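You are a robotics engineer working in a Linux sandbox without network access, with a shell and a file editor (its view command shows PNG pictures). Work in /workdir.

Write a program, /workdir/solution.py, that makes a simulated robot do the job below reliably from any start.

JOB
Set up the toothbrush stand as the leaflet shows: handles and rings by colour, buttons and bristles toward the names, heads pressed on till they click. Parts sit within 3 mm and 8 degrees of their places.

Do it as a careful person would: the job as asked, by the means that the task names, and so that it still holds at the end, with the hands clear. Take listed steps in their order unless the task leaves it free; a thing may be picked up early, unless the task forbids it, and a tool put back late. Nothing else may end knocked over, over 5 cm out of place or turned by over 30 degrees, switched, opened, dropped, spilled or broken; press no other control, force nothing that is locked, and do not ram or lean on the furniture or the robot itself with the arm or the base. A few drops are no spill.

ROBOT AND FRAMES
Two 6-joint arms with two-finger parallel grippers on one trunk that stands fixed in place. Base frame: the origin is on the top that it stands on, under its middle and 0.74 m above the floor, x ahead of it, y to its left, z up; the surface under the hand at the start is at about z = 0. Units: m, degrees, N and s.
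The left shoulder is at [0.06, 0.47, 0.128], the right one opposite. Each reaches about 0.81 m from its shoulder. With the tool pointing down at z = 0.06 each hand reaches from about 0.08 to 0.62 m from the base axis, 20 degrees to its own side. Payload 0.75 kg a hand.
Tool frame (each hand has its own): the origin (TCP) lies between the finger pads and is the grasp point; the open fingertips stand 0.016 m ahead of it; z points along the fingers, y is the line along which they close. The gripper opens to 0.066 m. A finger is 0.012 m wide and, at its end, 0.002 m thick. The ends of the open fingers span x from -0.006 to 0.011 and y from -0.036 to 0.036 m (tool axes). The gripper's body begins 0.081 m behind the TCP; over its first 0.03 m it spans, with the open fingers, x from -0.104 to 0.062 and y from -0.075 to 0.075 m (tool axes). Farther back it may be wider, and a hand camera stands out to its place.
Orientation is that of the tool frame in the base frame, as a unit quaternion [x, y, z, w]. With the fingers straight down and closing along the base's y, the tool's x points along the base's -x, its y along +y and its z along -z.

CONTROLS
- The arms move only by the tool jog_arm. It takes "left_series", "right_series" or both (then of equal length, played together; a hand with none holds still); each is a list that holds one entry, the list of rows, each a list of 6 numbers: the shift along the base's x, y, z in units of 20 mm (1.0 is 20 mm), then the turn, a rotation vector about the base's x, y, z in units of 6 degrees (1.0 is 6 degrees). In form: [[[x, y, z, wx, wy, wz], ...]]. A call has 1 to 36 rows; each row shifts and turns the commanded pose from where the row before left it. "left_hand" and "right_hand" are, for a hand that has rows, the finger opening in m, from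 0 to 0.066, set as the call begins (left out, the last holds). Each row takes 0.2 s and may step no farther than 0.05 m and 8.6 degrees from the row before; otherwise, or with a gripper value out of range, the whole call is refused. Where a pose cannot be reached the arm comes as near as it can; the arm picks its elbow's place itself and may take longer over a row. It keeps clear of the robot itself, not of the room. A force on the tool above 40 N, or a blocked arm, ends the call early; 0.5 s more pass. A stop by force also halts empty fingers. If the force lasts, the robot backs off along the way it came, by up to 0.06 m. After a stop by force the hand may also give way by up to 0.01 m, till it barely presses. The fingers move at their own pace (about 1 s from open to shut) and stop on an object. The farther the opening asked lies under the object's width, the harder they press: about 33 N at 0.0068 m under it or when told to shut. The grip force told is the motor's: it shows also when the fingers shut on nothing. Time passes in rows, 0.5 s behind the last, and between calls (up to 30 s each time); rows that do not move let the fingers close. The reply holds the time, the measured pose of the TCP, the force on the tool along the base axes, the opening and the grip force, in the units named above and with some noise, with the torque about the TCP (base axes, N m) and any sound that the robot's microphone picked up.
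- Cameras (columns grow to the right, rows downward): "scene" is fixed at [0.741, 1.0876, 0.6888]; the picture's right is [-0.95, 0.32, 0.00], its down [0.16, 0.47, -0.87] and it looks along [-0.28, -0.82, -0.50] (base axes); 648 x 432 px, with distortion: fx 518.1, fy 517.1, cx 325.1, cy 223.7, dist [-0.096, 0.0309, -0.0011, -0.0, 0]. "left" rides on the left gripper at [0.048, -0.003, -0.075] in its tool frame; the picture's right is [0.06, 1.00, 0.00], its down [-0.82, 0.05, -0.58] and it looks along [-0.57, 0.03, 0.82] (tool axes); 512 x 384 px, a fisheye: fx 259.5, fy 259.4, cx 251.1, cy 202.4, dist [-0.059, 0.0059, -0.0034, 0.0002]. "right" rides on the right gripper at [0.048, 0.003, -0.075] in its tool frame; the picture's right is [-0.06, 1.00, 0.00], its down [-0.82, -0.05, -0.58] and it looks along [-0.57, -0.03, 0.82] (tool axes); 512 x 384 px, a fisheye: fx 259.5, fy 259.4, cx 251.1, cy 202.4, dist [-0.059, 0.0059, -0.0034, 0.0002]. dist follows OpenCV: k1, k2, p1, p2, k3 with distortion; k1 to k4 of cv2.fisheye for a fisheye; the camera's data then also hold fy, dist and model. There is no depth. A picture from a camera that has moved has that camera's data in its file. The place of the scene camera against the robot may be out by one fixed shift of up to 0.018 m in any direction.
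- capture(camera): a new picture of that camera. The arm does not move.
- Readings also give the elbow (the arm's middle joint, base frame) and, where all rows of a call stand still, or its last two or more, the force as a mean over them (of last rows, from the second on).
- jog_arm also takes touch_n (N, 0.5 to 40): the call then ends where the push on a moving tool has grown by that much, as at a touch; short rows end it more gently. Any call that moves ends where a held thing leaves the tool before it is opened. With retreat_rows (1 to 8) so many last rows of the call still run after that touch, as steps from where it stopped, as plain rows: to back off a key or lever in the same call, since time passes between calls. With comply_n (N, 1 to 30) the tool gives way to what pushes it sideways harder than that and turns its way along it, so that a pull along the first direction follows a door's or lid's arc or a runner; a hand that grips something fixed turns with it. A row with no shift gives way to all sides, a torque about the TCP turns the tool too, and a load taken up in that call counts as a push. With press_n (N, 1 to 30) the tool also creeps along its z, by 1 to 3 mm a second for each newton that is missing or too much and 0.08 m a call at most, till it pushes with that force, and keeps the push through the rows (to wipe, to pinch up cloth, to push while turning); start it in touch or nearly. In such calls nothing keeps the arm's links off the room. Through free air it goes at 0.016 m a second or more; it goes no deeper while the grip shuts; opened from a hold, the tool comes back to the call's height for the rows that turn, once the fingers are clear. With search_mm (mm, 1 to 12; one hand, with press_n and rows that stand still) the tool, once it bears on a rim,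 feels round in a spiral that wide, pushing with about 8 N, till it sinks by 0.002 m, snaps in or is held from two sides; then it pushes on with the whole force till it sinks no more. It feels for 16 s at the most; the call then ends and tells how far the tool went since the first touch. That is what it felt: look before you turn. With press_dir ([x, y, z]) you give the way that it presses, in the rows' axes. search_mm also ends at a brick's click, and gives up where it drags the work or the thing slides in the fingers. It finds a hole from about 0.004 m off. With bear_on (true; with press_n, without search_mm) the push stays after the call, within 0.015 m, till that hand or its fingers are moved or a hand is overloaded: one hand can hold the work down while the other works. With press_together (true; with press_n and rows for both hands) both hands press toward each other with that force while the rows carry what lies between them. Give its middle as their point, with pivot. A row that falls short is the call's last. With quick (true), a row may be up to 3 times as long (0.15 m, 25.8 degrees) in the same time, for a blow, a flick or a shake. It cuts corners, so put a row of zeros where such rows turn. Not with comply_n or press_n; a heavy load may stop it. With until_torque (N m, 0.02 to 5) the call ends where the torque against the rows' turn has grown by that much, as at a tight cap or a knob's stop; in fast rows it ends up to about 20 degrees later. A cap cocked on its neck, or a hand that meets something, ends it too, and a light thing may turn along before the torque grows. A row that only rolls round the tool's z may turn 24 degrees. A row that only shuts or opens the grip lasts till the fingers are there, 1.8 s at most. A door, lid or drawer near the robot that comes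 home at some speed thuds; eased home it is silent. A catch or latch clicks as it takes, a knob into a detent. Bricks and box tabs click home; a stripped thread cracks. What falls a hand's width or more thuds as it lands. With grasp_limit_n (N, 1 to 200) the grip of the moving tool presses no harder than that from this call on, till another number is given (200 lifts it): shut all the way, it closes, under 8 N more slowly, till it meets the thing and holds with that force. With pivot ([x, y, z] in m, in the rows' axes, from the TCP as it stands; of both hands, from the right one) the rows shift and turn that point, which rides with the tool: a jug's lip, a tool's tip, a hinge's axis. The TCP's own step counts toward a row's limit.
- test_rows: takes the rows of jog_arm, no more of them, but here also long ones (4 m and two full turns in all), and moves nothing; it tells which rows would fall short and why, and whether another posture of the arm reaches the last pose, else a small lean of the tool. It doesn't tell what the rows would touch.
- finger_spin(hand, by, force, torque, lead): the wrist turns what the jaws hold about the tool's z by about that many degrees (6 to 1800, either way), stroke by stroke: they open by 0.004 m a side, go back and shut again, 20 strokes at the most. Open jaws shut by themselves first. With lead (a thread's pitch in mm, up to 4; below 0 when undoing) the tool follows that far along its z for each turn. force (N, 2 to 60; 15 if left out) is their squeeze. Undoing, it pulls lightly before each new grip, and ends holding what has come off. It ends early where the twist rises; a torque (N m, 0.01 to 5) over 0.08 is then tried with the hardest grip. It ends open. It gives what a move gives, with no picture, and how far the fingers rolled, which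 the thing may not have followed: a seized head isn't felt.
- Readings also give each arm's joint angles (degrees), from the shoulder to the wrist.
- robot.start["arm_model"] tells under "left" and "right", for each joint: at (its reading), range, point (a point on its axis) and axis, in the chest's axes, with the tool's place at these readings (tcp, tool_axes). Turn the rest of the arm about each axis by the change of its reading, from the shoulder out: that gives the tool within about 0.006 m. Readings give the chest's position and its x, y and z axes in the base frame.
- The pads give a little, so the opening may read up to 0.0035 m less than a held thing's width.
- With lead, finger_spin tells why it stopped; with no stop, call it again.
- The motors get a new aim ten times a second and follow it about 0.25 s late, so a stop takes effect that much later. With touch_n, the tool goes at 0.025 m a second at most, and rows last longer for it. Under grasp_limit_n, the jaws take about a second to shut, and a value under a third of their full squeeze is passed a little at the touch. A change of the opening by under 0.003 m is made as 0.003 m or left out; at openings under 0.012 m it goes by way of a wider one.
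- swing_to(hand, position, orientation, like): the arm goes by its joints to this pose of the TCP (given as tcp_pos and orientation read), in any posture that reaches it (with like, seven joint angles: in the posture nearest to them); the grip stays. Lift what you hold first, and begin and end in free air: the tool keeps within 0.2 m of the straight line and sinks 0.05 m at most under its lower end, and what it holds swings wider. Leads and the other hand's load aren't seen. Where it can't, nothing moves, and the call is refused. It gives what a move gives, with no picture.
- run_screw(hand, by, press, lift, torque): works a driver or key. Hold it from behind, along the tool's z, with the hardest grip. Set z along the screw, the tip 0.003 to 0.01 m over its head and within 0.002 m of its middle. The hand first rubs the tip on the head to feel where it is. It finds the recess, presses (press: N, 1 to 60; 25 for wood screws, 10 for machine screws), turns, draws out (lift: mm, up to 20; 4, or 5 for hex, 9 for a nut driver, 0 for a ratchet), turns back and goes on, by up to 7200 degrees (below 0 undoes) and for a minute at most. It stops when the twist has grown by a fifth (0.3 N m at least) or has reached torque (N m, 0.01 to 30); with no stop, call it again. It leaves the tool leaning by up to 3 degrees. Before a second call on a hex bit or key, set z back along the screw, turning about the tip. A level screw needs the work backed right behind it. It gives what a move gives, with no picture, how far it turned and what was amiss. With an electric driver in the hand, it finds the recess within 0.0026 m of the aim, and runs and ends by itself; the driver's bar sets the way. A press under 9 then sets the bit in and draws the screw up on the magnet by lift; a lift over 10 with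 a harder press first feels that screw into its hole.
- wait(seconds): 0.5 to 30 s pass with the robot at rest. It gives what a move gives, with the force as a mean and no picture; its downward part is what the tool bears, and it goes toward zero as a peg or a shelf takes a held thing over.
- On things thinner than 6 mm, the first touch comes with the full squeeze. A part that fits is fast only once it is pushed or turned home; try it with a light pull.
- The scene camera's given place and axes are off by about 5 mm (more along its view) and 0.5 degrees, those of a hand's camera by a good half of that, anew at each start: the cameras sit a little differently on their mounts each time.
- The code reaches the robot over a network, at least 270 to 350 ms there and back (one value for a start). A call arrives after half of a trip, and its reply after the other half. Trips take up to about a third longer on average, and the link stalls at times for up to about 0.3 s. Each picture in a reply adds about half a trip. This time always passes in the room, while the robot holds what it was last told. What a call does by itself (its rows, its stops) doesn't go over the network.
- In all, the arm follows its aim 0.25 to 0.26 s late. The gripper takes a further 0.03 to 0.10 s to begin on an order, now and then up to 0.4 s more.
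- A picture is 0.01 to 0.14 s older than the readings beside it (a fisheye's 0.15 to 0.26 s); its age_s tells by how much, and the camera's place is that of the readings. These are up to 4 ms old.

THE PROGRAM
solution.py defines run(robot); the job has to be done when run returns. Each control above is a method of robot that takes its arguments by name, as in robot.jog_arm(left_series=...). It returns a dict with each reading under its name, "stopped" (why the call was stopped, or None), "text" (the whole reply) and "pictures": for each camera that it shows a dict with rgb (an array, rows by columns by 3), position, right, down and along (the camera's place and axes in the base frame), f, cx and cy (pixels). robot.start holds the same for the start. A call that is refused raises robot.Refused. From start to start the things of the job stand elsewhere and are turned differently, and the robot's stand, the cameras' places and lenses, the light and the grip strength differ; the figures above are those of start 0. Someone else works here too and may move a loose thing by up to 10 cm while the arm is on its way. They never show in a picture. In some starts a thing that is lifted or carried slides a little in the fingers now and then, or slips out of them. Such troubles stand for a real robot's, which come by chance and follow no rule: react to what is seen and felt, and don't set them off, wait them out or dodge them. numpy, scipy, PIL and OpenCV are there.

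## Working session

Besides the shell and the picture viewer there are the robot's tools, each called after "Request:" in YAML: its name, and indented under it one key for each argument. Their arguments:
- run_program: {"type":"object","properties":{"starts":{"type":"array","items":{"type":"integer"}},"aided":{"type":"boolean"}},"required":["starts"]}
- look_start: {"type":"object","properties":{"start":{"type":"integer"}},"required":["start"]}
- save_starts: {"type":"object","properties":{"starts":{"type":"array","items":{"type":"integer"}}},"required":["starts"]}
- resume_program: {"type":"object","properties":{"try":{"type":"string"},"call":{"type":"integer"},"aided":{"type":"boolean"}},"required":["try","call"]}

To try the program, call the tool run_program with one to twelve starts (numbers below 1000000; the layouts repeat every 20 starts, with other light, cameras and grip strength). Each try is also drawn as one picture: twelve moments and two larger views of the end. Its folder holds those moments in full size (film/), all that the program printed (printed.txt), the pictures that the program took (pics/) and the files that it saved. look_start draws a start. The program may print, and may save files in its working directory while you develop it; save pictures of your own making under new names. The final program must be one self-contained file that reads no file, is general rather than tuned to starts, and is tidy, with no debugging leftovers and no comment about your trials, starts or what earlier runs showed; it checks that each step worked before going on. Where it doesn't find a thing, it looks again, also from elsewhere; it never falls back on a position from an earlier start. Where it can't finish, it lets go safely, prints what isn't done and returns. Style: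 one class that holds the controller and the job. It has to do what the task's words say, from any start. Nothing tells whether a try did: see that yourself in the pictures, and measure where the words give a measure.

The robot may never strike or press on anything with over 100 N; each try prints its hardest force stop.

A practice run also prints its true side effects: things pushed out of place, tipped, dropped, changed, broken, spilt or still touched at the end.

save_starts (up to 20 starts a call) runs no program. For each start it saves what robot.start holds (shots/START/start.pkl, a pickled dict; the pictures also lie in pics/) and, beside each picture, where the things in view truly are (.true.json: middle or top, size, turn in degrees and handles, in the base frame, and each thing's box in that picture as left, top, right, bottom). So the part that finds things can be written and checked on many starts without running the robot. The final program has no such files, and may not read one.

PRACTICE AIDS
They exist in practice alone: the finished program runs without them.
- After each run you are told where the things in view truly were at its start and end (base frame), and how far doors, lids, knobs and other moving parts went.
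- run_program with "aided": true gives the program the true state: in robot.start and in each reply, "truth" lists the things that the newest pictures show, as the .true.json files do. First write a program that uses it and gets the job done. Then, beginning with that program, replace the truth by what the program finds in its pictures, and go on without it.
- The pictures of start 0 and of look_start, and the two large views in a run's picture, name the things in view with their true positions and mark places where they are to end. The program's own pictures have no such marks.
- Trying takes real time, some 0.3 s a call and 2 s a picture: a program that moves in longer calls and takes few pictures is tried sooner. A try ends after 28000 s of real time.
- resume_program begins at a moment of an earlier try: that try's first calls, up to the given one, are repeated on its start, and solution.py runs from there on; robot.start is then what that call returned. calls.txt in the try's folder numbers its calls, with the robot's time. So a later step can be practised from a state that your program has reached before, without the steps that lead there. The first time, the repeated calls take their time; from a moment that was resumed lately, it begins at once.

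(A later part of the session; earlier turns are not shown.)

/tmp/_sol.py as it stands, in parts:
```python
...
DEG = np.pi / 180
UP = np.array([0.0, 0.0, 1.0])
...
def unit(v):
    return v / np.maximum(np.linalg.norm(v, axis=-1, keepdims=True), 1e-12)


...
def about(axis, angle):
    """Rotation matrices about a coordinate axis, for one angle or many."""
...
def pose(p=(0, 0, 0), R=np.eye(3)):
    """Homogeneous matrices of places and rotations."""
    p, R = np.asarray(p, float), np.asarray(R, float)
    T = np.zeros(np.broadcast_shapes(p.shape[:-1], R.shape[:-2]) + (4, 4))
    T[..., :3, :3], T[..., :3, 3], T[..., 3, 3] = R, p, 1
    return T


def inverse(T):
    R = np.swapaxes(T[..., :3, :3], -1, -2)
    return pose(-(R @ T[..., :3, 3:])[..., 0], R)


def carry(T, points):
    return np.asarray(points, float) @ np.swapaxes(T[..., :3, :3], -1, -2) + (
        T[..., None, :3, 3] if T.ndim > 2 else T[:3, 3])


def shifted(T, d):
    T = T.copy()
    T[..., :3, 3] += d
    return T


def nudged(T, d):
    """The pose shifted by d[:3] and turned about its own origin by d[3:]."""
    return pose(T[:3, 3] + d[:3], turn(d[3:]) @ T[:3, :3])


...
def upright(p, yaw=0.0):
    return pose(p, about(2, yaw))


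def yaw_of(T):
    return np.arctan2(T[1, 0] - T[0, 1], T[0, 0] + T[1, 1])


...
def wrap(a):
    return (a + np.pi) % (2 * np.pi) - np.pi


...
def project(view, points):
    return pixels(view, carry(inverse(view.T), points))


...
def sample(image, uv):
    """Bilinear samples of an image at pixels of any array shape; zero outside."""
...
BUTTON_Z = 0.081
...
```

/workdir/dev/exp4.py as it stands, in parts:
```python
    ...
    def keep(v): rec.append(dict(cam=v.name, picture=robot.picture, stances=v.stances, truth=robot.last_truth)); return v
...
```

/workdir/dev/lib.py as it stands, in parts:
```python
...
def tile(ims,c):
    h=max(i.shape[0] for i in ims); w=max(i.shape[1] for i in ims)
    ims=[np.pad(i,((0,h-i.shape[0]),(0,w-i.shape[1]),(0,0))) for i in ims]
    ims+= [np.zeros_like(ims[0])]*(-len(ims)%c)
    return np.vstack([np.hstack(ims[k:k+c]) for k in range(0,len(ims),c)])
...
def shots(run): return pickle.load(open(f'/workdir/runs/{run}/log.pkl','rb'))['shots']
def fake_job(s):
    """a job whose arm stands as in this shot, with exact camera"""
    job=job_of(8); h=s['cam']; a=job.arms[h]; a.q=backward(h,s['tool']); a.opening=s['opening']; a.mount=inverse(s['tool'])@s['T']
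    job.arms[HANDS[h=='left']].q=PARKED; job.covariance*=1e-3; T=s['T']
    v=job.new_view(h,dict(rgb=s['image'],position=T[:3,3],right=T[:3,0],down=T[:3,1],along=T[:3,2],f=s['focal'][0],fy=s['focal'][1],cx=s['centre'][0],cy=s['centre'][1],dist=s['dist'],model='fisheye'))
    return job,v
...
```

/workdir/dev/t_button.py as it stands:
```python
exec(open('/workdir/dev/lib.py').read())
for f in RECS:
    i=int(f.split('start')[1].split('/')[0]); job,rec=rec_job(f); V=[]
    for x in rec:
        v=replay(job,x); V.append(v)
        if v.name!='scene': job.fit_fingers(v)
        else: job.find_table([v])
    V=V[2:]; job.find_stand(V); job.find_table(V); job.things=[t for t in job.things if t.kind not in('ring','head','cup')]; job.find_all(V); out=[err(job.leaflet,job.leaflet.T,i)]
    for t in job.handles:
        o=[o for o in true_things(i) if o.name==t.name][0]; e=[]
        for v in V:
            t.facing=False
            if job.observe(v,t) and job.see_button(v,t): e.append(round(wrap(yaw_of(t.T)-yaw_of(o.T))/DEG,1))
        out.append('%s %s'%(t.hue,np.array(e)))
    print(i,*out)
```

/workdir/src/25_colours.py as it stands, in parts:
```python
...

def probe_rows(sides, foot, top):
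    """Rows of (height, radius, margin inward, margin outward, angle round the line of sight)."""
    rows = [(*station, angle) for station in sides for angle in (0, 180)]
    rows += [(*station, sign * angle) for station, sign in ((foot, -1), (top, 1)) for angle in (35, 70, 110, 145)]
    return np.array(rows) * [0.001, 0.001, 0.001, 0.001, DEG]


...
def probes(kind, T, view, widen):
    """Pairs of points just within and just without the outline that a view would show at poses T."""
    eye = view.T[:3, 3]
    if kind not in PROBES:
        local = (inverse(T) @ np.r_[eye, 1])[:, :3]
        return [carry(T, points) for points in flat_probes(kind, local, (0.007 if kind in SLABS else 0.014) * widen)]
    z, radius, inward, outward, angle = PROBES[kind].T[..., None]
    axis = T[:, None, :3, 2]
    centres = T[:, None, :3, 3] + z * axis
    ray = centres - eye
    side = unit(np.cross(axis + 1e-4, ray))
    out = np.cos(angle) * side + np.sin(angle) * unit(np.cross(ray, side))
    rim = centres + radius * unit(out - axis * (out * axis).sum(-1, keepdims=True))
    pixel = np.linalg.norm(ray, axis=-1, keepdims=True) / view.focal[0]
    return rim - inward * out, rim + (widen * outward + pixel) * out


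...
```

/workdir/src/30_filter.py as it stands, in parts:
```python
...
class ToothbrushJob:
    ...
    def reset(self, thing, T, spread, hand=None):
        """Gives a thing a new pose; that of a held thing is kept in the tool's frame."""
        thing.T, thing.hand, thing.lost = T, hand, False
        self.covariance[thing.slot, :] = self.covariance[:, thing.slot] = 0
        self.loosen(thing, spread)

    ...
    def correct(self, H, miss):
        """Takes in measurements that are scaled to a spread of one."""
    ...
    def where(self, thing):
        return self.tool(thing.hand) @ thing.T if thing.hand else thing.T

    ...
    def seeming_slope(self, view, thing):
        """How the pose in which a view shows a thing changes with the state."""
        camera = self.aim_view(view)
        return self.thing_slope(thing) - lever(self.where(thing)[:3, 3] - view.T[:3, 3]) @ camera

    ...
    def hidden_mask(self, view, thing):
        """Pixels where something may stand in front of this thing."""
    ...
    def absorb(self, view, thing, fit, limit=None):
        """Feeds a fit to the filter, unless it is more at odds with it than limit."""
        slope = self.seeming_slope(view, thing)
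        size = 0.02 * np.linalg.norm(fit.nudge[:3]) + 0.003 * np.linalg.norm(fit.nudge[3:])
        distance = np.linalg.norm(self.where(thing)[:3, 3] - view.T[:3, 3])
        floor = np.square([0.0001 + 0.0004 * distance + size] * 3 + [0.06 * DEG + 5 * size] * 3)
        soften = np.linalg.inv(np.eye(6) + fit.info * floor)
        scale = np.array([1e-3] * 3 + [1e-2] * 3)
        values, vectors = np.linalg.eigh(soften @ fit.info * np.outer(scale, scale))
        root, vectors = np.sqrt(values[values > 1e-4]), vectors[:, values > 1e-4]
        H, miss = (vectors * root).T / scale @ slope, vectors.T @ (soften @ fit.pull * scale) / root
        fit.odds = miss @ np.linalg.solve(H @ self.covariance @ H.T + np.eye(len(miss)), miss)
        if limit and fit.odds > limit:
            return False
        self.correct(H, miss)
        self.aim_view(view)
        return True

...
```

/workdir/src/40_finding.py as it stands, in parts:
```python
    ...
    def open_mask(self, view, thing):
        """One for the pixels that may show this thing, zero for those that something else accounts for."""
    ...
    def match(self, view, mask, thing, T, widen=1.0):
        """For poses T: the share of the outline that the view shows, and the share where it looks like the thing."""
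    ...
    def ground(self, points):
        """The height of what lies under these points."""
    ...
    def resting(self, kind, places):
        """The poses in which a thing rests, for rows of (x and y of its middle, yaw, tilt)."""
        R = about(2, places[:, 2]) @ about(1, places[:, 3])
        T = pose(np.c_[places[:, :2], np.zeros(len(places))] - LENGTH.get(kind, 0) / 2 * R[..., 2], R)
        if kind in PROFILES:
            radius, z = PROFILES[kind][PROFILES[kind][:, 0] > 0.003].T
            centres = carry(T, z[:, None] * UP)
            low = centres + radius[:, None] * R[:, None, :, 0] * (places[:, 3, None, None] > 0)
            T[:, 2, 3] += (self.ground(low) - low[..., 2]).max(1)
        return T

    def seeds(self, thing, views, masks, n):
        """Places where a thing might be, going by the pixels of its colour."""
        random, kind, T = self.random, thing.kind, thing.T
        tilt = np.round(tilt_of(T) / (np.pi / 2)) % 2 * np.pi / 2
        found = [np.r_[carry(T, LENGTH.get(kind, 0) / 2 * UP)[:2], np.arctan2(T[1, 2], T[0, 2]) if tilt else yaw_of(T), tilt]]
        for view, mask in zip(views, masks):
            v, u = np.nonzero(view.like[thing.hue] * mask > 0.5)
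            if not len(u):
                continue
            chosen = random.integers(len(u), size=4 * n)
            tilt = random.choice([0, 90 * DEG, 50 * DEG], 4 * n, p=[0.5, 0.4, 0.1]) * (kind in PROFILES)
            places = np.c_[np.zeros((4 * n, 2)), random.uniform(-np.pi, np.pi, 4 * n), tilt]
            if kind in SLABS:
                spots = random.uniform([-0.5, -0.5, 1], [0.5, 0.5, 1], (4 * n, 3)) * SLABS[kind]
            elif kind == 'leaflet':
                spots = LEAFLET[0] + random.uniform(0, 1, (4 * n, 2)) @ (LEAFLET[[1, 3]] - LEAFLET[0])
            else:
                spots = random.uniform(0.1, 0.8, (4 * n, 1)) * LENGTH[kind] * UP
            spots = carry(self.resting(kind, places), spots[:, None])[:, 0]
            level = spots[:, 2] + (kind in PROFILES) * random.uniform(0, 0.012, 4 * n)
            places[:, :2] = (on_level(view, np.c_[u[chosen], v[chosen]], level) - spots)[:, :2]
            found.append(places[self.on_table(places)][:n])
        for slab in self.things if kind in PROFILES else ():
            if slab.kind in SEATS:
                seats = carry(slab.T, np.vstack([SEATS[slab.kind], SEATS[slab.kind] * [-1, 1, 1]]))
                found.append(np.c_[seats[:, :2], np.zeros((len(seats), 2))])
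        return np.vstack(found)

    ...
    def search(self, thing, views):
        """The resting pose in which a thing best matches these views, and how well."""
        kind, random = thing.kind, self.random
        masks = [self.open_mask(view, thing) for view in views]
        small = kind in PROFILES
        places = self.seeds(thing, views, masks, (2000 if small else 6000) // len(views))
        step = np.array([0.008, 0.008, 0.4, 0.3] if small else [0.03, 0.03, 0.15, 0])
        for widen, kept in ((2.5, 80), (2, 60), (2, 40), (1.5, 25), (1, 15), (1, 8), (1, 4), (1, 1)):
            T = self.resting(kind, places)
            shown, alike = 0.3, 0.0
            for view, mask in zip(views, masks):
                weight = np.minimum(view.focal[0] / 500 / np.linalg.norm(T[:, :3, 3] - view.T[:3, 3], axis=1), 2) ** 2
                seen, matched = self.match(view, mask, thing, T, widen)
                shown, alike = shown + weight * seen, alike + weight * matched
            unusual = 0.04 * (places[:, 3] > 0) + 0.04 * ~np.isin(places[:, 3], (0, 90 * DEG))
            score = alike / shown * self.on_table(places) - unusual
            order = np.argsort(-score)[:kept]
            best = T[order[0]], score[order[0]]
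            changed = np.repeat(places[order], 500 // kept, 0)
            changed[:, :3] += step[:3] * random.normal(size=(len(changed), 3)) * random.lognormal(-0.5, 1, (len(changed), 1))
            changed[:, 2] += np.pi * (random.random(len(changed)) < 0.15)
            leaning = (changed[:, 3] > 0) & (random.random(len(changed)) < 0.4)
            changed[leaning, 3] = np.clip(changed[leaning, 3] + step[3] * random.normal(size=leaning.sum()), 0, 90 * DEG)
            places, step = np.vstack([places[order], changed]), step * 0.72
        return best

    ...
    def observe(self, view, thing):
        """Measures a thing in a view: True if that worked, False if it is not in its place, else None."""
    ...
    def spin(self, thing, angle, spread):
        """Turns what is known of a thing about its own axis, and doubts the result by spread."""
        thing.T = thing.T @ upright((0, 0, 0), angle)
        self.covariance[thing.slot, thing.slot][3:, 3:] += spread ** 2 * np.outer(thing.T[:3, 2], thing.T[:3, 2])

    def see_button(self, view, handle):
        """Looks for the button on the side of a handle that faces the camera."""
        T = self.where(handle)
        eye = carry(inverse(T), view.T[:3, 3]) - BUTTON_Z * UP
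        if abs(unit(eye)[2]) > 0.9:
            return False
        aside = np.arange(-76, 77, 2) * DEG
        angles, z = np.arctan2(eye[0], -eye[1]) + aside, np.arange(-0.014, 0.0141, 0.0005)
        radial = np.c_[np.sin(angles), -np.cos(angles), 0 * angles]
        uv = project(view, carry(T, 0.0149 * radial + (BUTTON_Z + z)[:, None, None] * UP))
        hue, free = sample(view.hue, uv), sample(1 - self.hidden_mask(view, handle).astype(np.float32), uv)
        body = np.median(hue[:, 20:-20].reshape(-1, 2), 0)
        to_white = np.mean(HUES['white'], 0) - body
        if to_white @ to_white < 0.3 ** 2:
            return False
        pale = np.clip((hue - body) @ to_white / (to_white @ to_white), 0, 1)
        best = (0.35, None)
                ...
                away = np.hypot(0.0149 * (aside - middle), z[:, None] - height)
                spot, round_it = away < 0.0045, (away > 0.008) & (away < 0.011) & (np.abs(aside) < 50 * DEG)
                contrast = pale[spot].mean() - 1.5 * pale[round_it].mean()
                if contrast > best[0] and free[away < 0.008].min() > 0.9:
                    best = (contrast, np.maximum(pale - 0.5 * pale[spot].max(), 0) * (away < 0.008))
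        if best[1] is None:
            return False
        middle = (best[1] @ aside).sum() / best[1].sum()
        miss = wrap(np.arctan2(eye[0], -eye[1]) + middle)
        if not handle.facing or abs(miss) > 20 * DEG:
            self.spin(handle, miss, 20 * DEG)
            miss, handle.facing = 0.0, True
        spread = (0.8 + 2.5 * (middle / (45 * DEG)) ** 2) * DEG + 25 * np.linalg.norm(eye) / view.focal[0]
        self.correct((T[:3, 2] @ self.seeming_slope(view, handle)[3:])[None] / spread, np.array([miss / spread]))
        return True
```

View /tmp/m.png

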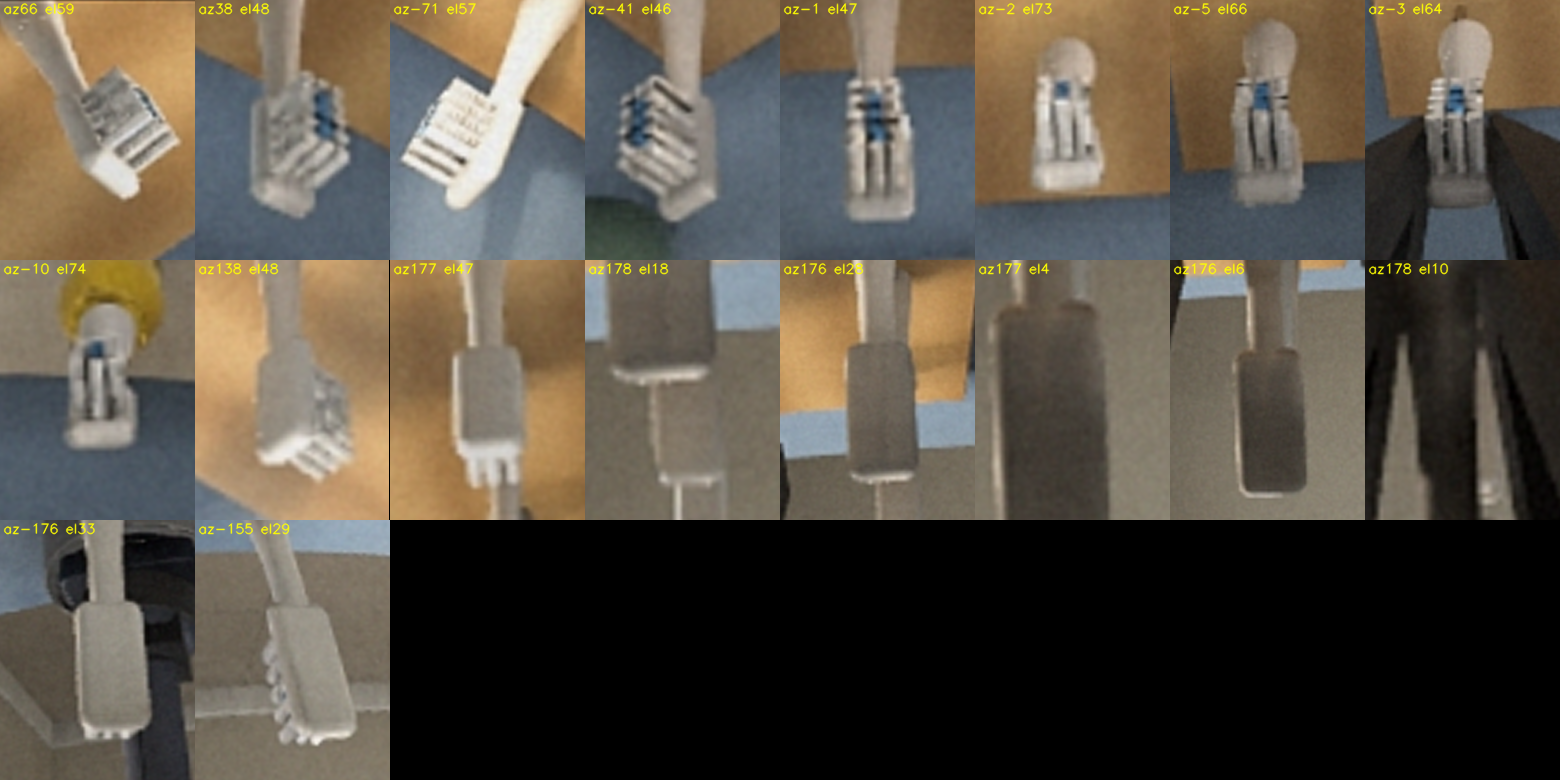

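```bash
cd /workdir && python3 - <<'EOF'
p='/workdir/src/25_colours.py'; s=open(p).read()
old=s[s.index("def probe_rows"):s.index("FOUND =")]
s=s.replace(old,'''def probe_rows(sides, *ends):
    """Rows of (height, radius, margin inward, margin outward, angle round the line of sight)."""
    rows = [(*station, angle) for station in sides for angle in (0, 180)]
    rows += [(*station, sign * angle) for station, sign in zip(ends, (-1, 1)) for angle in (35, 70, 110, 145)]
    return np.array(rows) * [0.001, 0.001, 0.001, 0.001, DEG]


PROBES = {'handle': probe_rows([(z, 14, 4, 4) for z in (8, 32, 50, 70, 85, 97)] + [(114, 10.3, 3, 3)],
                               (0, 14, 5, 4), (117, 9.5, 3, 4)),
          'ring': probe_rows([(1, 9, 1.7, 2), (7, 9, 1.7, 2)], (0, 9, 1.7, 2), (8, 9, 1.7, 2)),
          'head': probe_rows([(4, 6.5, 3, 3), (14, 5.8, 3, 3), (25, 4.8, 2.5, 3), (36, 3.7, 2.2, 3)], (0, 6.5, 3, 4)),
          'cup': probe_rows([(8, 24, 7, 6), (28, 25, 7, 6), (48, 26, 7, 6), (68, 27, 7, 6)], (0, 23.5, 7, 6), (75, 27, 7, 6))}
BRUSH_CORNERS = np.array([[x * side, y, z] for x, y in ((4.8, 2.2), (4.2, -11)) for side in (-1, 1) for z in (58, 78)]) / 1000
''')
s=s.replace("""    return rim - inward * out, rim + (widen * outward + pixel) * out
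""","""    inner, outer = rim - inward * out, rim + (widen * outward + pixel) * out
    if kind == 'head':
        corners, angle = carry(T, BRUSH_CORNERS), np.arange(-45, 226, 27)[:, None] * DEG
        out = np.cos(angle) * side[:, :1] + np.sin(angle) * unit(np.cross(ray, side))[:, :1]
        rim = np.take_along_axis(corners, (out @ corners.swapaxes(1, 2)).argmax(2)[..., None], 1)
        inner = np.concatenate([inner, 0.8 * rim + 0.2 * corners.mean(1, keepdims=True)], 1)
        outer = np.concatenate([outer, rim + (widen * 0.002 + pixel[:, :1]) * out], 1)
    return inner, outer
""")
open(p,'w').write(s)
p='/workdir/src/30_filter.py'; s=open(p).read()
s=s.replace("""        soften = np.linalg.inv(np.eye(6) + fit.info * floor)
""","""        axis = np.r_[0, 0, 0, self.where(thing)[:3, 2]] * (thing.kind == 'head')
        soften = np.linalg.inv(np.eye(6) + fit.info @ (np.diag(floor) + (15 * DEG) ** 2 * np.outer(axis, axis)))
""")
open(p,'w').write(s)
p='/workdir/src/40_finding.py'; s=open(p).read()
s=s.replace("""(x and y of its middle, yaw, tilt).\"\"\"
        R = about(2, places[:, 2]) @ about(1, places[:, 3])
""","""(x and y of its middle, yaw, tilt, roll).\"\"\"
        R = about(2, places[:, 2]) @ about(1, places[:, 3])
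""")
s=s.replace("""            T[:, 2, 3] += (self.ground(low) - low[..., 2]).max(1)
        return T
""","""            T[:, 2, 3] += (self.ground(low) - low[..., 2]).max(1)
        return T @ upright((0, 0, 0), places[:, 4] * (kind == 'head'))
""")
s=s.replace("if tilt else yaw_of(T), tilt]]","if tilt else yaw_of(T), tilt, 0]]")
s=s.replace("random.uniform(-np.pi, np.pi, 4 * n), tilt]","random.uniform(-np.pi, np.pi, 4 * n), tilt, np.zeros(4 * n)]")
s=s.replace("np.zeros((len(seats), 2))]","np.zeros((len(seats), 3))]")
s=s.replace("""            changed[:, 2] += np.pi * (random.random(len(changed)) < 0.15)
""","""            changed[:, 2] += np.pi * (random.random(len(changed)) < 0.15)
            changed[:, 4] += random.choice([0, 0.3, 3], len(changed)) * random.normal(size=len(changed))
""")
s=s.replace('''        T = self.where(handle)
        eye = carry(inverse(T), view.T[:3, 3]) - BUTTON_Z * UP
        if abs(unit(eye)[2]) > 0.9:
            return False
''','''        T = self.where(handle)
        eye = carry(inverse(T), view.T[:3, 3]) - BUTTON_Z * UP
        fit = abs(unit(eye)[2]) < 0.88 and self.fit(view, handle, T, np.diag([0.0015] * 3 + [DEG] * 3) ** 2)
        if not fit or fit.support < 0.6:
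            return False
        T = nudged(T, fit.nudge)
''')
old=s[s.index("        miss = wrap(np.arctan2(eye[0], -eye[1]) + middle)"):]
s=s.replace(old,'''        spread = (0.8 + 2.5 * (middle / (45 * DEG)) ** 2) * DEG + 25 * np.linalg.norm(eye) / view.focal[0]
        return self.take_facing(view, handle, wrap(np.arctan2(eye[0], -eye[1]) + middle), spread)

    def take_facing(self, view, thing, miss, spread):
        """Feeds the filter how far a view shows a thing turned about its axis."""
        slope = self.where(thing)[:3, 2] @ self.seeming_slope(view, thing)[3:]
        if not thing.facing or miss ** 2 > 9 * (slope @ self.covariance @ slope + spread ** 2):
            self.spin(thing, miss, 20 * DEG)
            miss, thing.facing = 0.0, True
        self.correct(slope[None] / spread, np.array([miss / spread]))
        return True

    def face_head(self, views, head):
        """Finds roughly which way the bristles face, from the head's silhouettes."""
        angles = np.arange(0, 360, 10) * DEG
        T = np.repeat(self.where(head) @ upright((0, 0, 0), angles), 25, 0)
        T = shifted(T, np.tile([[x, y, 0] for x, y in 0.0008 * (np.array(list(np.ndindex(5, 5))) - 2)], (36, 1)))
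        score = np.zeros(36)
        for view in views:
            shown, alike = self.match(view, self.open_mask(view, head), head, T)
            score += (alike / (shown + 0.2)).reshape(36, 25).max(1)
        score = ndimage.uniform_filter1d(score, 3, mode='wrap')
        best = score.argmax()
        margin = score[best] - score[np.abs(wrap(angles - angles[best])) > 45 * DEG].max()
        if margin > 0.04:
            self.spin(head, angles[best], 12 * DEG)
        return margin

    def see_bristles(self, view, head):
        """Measures which way the bristles face, from the stripes that the top tufts make."""
        T, middle = self.where(head), np.array([0, -0.0072, 0.0775])
        eye = carry(inverse(T), view.T[:3, 3]) - middle
        if unit(eye)[2] < 0.65 or np.linalg.norm(eye) > 0.22:
            return False
        angles = np.arange(-30, 31) * DEG
        patch = np.stack(np.meshgrid(np.arange(-0.0055, 0.0056, 0.00025), np.arange(-0.003, 0.0031, 0.0005), 0), -1)
        points = middle + np.einsum('aij,yxj->ayxi', about(2, angles), patch[:, :, 0])
        uv = project(view, carry(T, points))
        free = sample(1 - self.hidden_mask(view, head).astype(np.float32), uv[30]).min(0) > 0.9
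        if free.sum() < 24:
            return False
        slopes = np.diff(sample(view.light, uv), axis=2)[..., free[1:] & free[:-1]]
        stripes = np.square(slopes.mean(1)).sum(1)
        best = stripes.argmax()
        head.report = (stripes[best] / np.square(slopes[best]).mean(0).sum(), np.sqrt(stripes[best]))
        if not 3 < best < len(angles) - 4 or stripes[best] < 0.6 * np.square(slopes[best]).mean(0).sum():
            return False
        weights = np.maximum(stripes - 0.8 * stripes[best], 0)
        return self.take_facing(view, head, weights @ angles / weights.sum(), 2 * DEG)
''')
open(p,'w').write(s)
EOF
cat > dev/t_head.py <<'EOF'
exec(open('/workdir/dev/lib.py').read())
for run in sys.argv[1:]:
  for s in shots(run):
    if s['cam']=='scene': continue
    job=None
    for t in s['truth']:
        if 'fresh' not in t['name'] or t['tilt']>3: continue
        c=np.array(t['centre']); c[2]=t['foot_top_z'][0]; T=upright(c,t['yaw']*DEG)@pose([0,.0025,0]); d=np.linalg.norm(s['T'][:3,3]-carry(T,[0,0,.06]))
        if d>.25 or (s['opening']<.02 and d<.13 and np.random.rand()<.85) or (s['opening']<.02 and d>.13): continue
        if job is None: job,v=fake_job(s)
        h=job.heads[0]; job.reset(h,T,[.002,.002,.001,.01,.01,.05]); h.report=None
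        if not job.observe(v,h) and not h.report: continue
        e=carry(inverse(T),v.T[:3,3])-[0,0,.06]; Y=lambda: wrap(yaw_of(h.T)-t['yaw']*DEG)/DEG; keep=h.T
        m=job.face_head([v],h); y1=Y(); out=[]
        for a in (-12,0,12):
            h.T=keep@upright([0,0,0],a*DEG); h.facing=False; h.report=None; ok=job.see_bristles(v,h); out.append('%5.1f'%Y() if ok else '  -  ')
        print('%-10s'%s['tag'][:10],'d %.2f az %4.0f el %2.0f'%(d,np.arctan2(e[0],-e[1])/DEG,np.arcsin(unit(e)[2])/DEG),'margin %.2f %4s'%(m,'%.0f'%y1 if m>.04 else '-'),*out,np.round(h.report or 0,2))
EOF
python3 dev/t_head.py 013_start8 010_start31; python3 dev/t_button.py
```

```text
view head  d 0.15 az   66 el 59 margin 0.06   -0   1.0   0.9   0.7 [0.89 0.53]
view head  d 0.17 az   38 el 48 margin 0.04    -  -2.1  -1.7  -1.8 [0.79 0.31]
view head  d 0.14 az  -71 el 57 margin 0.05  -20  -0.4  -0.7  -1.1 [0.91 0.5 ]
view head  d 0.16 az  -41 el 47 margin 0.04  -40   3.2   3.9   2.9 [0.87 0.34]
view head  d 0.13 az   -2 el 66 margin 0.12    0  -1.3  -1.3  -1.6 [0.83 0.78]
view head  d 0.17 az   -1 el 47 margin 0.12   -0  -2.1  -1.9  -1.8 [0.96 0.68]
above      d 0.15 az -174 el 84 margin 0.03    -   -     -     -   0
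above      d 0.15 az   -2 el 73 margin 0.10   -0  -1.8  -2.3  -2.5 [0.79 0.56]
near       d 0.11 az -163 el 83 margin 0.05   -0   -     -     -   0
near       d 0.12 az   -5 el 66 margin 0.10   -0   0.4   0.4   0.4 [0.86 0.95]
at         d 0.10 az -158 el 81 margin 0.00    -   -     -     -   0
at         d 0.11 az   -7 el 65 margin 0.07   -0  -1.5  -1.1  -1.2 [0.89 0.8 ]
lifted     d 0.13 az -158 el 83 margin 0.01    -   -     -     -   0
over       d 0.11 az   -5 el 64 margin 0.00    -   -    -0.5   -   0
up         d 0.11 az   -4 el 65 margin 0.01    -   -    -1.1   -   0
up         d 0.11 az   -7 el 65 margin 0.00    -   -    -1.1   -   0
up         d 0.11 az   -4 el 65 margin 0.00    -   -    -1.8   -   0
down       d 0.11 az   -7 el 65 margin 0.01    -   -    -0.2   -   0
up         d 0.11 az   -6 el 65 margin 0.00    -   -    -0.5   -   0
down       d 0.11 az   -5 el 65 margin 0.01    -   -    -1.2   -   0
up         d 0.11 az   -5 el 64 margin 0.00    -   -    -2.0   -   0
down       d 0.11 az   -7 el 65 margin 0.01    -   -    -0.6   -   0
press 12   d 0.11 az   -7 el 65 margin 0.00    -   -     -     -   0
eased      d 0.11 az   -6 el 65 margin 0.02    -   -    -0.6   -   0
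placed     d 0.16 az  -10 el 74 margin 0.10   -0  -0.7  -0.2  -0.3 [0.73 0.62]
view head  d 0.25 az  160 el 30 margin 0.00    -   -     -     -   0
view head  d 0.20 az  152 el 37 margin 0.08  -30   -     -     -   0
view head  d 0.17 az  138 el 48 margin 0.07  -10  -0.3   0.3  -0.3 [0.84 0.22]
view head  d 0.21 az  178 el 35 margin 0.00    -   -     -     -   0
view head  d 0.17 az  177 el 47 margin 0.07    0  -0.2   0.8   0.1 [0.66 0.25]
above      d 0.22 az  178 el 13 margin 0.00    -   -     -     -   0
above      d 0.16 az  178 el 18 margin 0.03    -   -     -     -   0
above      d 0.11 az  176 el 28 margin 0.04  170   -     -     -   0
near       d 0.21 az  178 el  3 margin 0.00    -   -     -     -   0
near       d 0.15 az  177 el  4 margin 0.01    -   -     -     -   0
near       d 0.09 az  176 el  6 margin 0.01    -   -     -     -   0
at         d 0.21 az  179 el -0 margin 0.00    -   -     -     -   0
at         d 0.15 az  178 el -1 margin 0.02    -   -     -     -   0
at         d 0.09 az  177 el -1 margin 0.03    -   -     -     -   0
up         d 0.11 az -157 el 10 margin 0.01    -   -     -     -   0
up         d 0.11 az -155 el 10 margin 0.03    -   -     -     -   0
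up         d 0.09 az -179 el -3 margin 0.10 -180   -     -     -   0
down       d 0.11 az -156 el  5 margin 0.00    -   -     -     -   0
down       d 0.11 az -155 el  4 margin 0.00    -   -     -     -   0
press 8    d 0.10 az -155 el -1 margin 0.00    -   -     -     -   0
press 12   d 0.10 az -155 el -1 margin 0.00    -   -     -     -   0
press 20   d 0.10 az -156 el -1 margin 0.00    -   -     -     -   0
press 24   d 0.10 az -155 el -3 margin 0.00    -   -     -     -   0
placed     d 0.11 az -176 el 33 margin 0.01    -   -     -     -   0
placed     d 0.12 az -155 el 29 margin 0.11   30   -     -     -   0
above pink d 0.11 az  -39 el 16 margin 0.00    -   -     -     -   0
above pink d 0.16 az  -25 el 11 margin 0.00    -   -     -     -   0
near pink  d 0.15 az  -24 el -1 margin 0.00    -   -     -     -   0
at pink ri d 0.15 az  -24 el -4 margin 0.00    -   -     -     -   0
above head d 0.15 az -159 el 86 margin 0.02    -   -     -     -   0
above head d 0.16 az   -4 el 71 margin 0.11   -0  -1.3  -4.8  -3.0 [0.76 0.22]
near head  d 0.11 az -164 el 83 margin 0.02    -   -     -     -   0
near head  d 0.12 az   -4 el 66 margin 0.02    -   -     -     -   [0.49 0.12]
at head    d 0.10 az -160 el 82 margin 0.00    -   -     -     -   0
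at head    d 0.11 az   -6 el 63 margin 0.09   -0  -1.2  -1.0  -1.0 [0.93 0.84]
above head d 0.22 az  180 el 11 margin 0.00    -   -     -     -   0
above head d 0.17 az  179 el 15 margin 0.00    -   -     -     -   0
above head d 0.11 az  179 el 24 margin 0.04    -   -     -     -   0
above head d 0.06 az  176 el 48 margin 0.03    -   -     -     -   0
near head  d 0.22 az  179 el  1 margin 0.00    -   -     -     -   0
near head  d 0.16 az  179 el  1 margin 0.00    -   -     -     -   0
near head  d 0.10 az  178 el  2 margin 0.00    -   -     -     -   0
near head  d 0.04 az  174 el  6 margin 0.00    -   -     -     -   0
at head    d 0.22 az  179 el -1 margin 0.00    -   -     -     -   0
at head    d 0.16 az  179 el -2 margin 0.00    -   -     -     -   0
at head    d 0.10 az  178 el -3 margin 0.01    -   -     -     -   0
at head    d 0.04 az  173 el -8 margin 0.01    -   -     -     -   0
shut head  d 0.04 az  173 el -10 margin 0.00    -   -     -     -   0
lower head d 0.05 az  175 el -8 margin 0.02    -   -     -     -   0
20 3mm y1 teal [0.1] blue [1.] pink [-0.2] yellow [   1.1   24.6 -179.5   59.5]
21 12mm y-0 teal [3.6 6.9 5. ] blue [-2.1  2.9  0.9 -0.9  2.3] pink [-5.5 -4.8 -2.9] yellow [-3.8 -3.  19.5 -6.1]
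22 6mm y-2 teal [8.] blue [] pink [-8.5] yellow []
36 15mm y1 teal [14.2] blue [ 3.9 -1.5 -3. ] pink [0.2 9.6] yellow [ -0.1   1.3 109.   -0.8]
24 10mm y1 teal [] blue [11.1] pink [] yellow [  2.  168.9  -4.8]
25 1mm y-1 teal [14.8] blue [3.2] pink [4.6] yellow [   1.3   23.6  179.9 -177.6]
31 10mm y-1 teal [] blue [9.8] pink [9.4] yellow []
32 11mm y-0 teal [14.3  8.6] blue [ 2.7 -0.   2.4] pink [ 3.4 -6.2] yellow [-0.9 12.8 20.3 -2.5]
35 9mm y-0 teal [-0.4] blue [ 1.6 16.1] pink [-4.1  2.9] yellow [-2.6  0.4]
```

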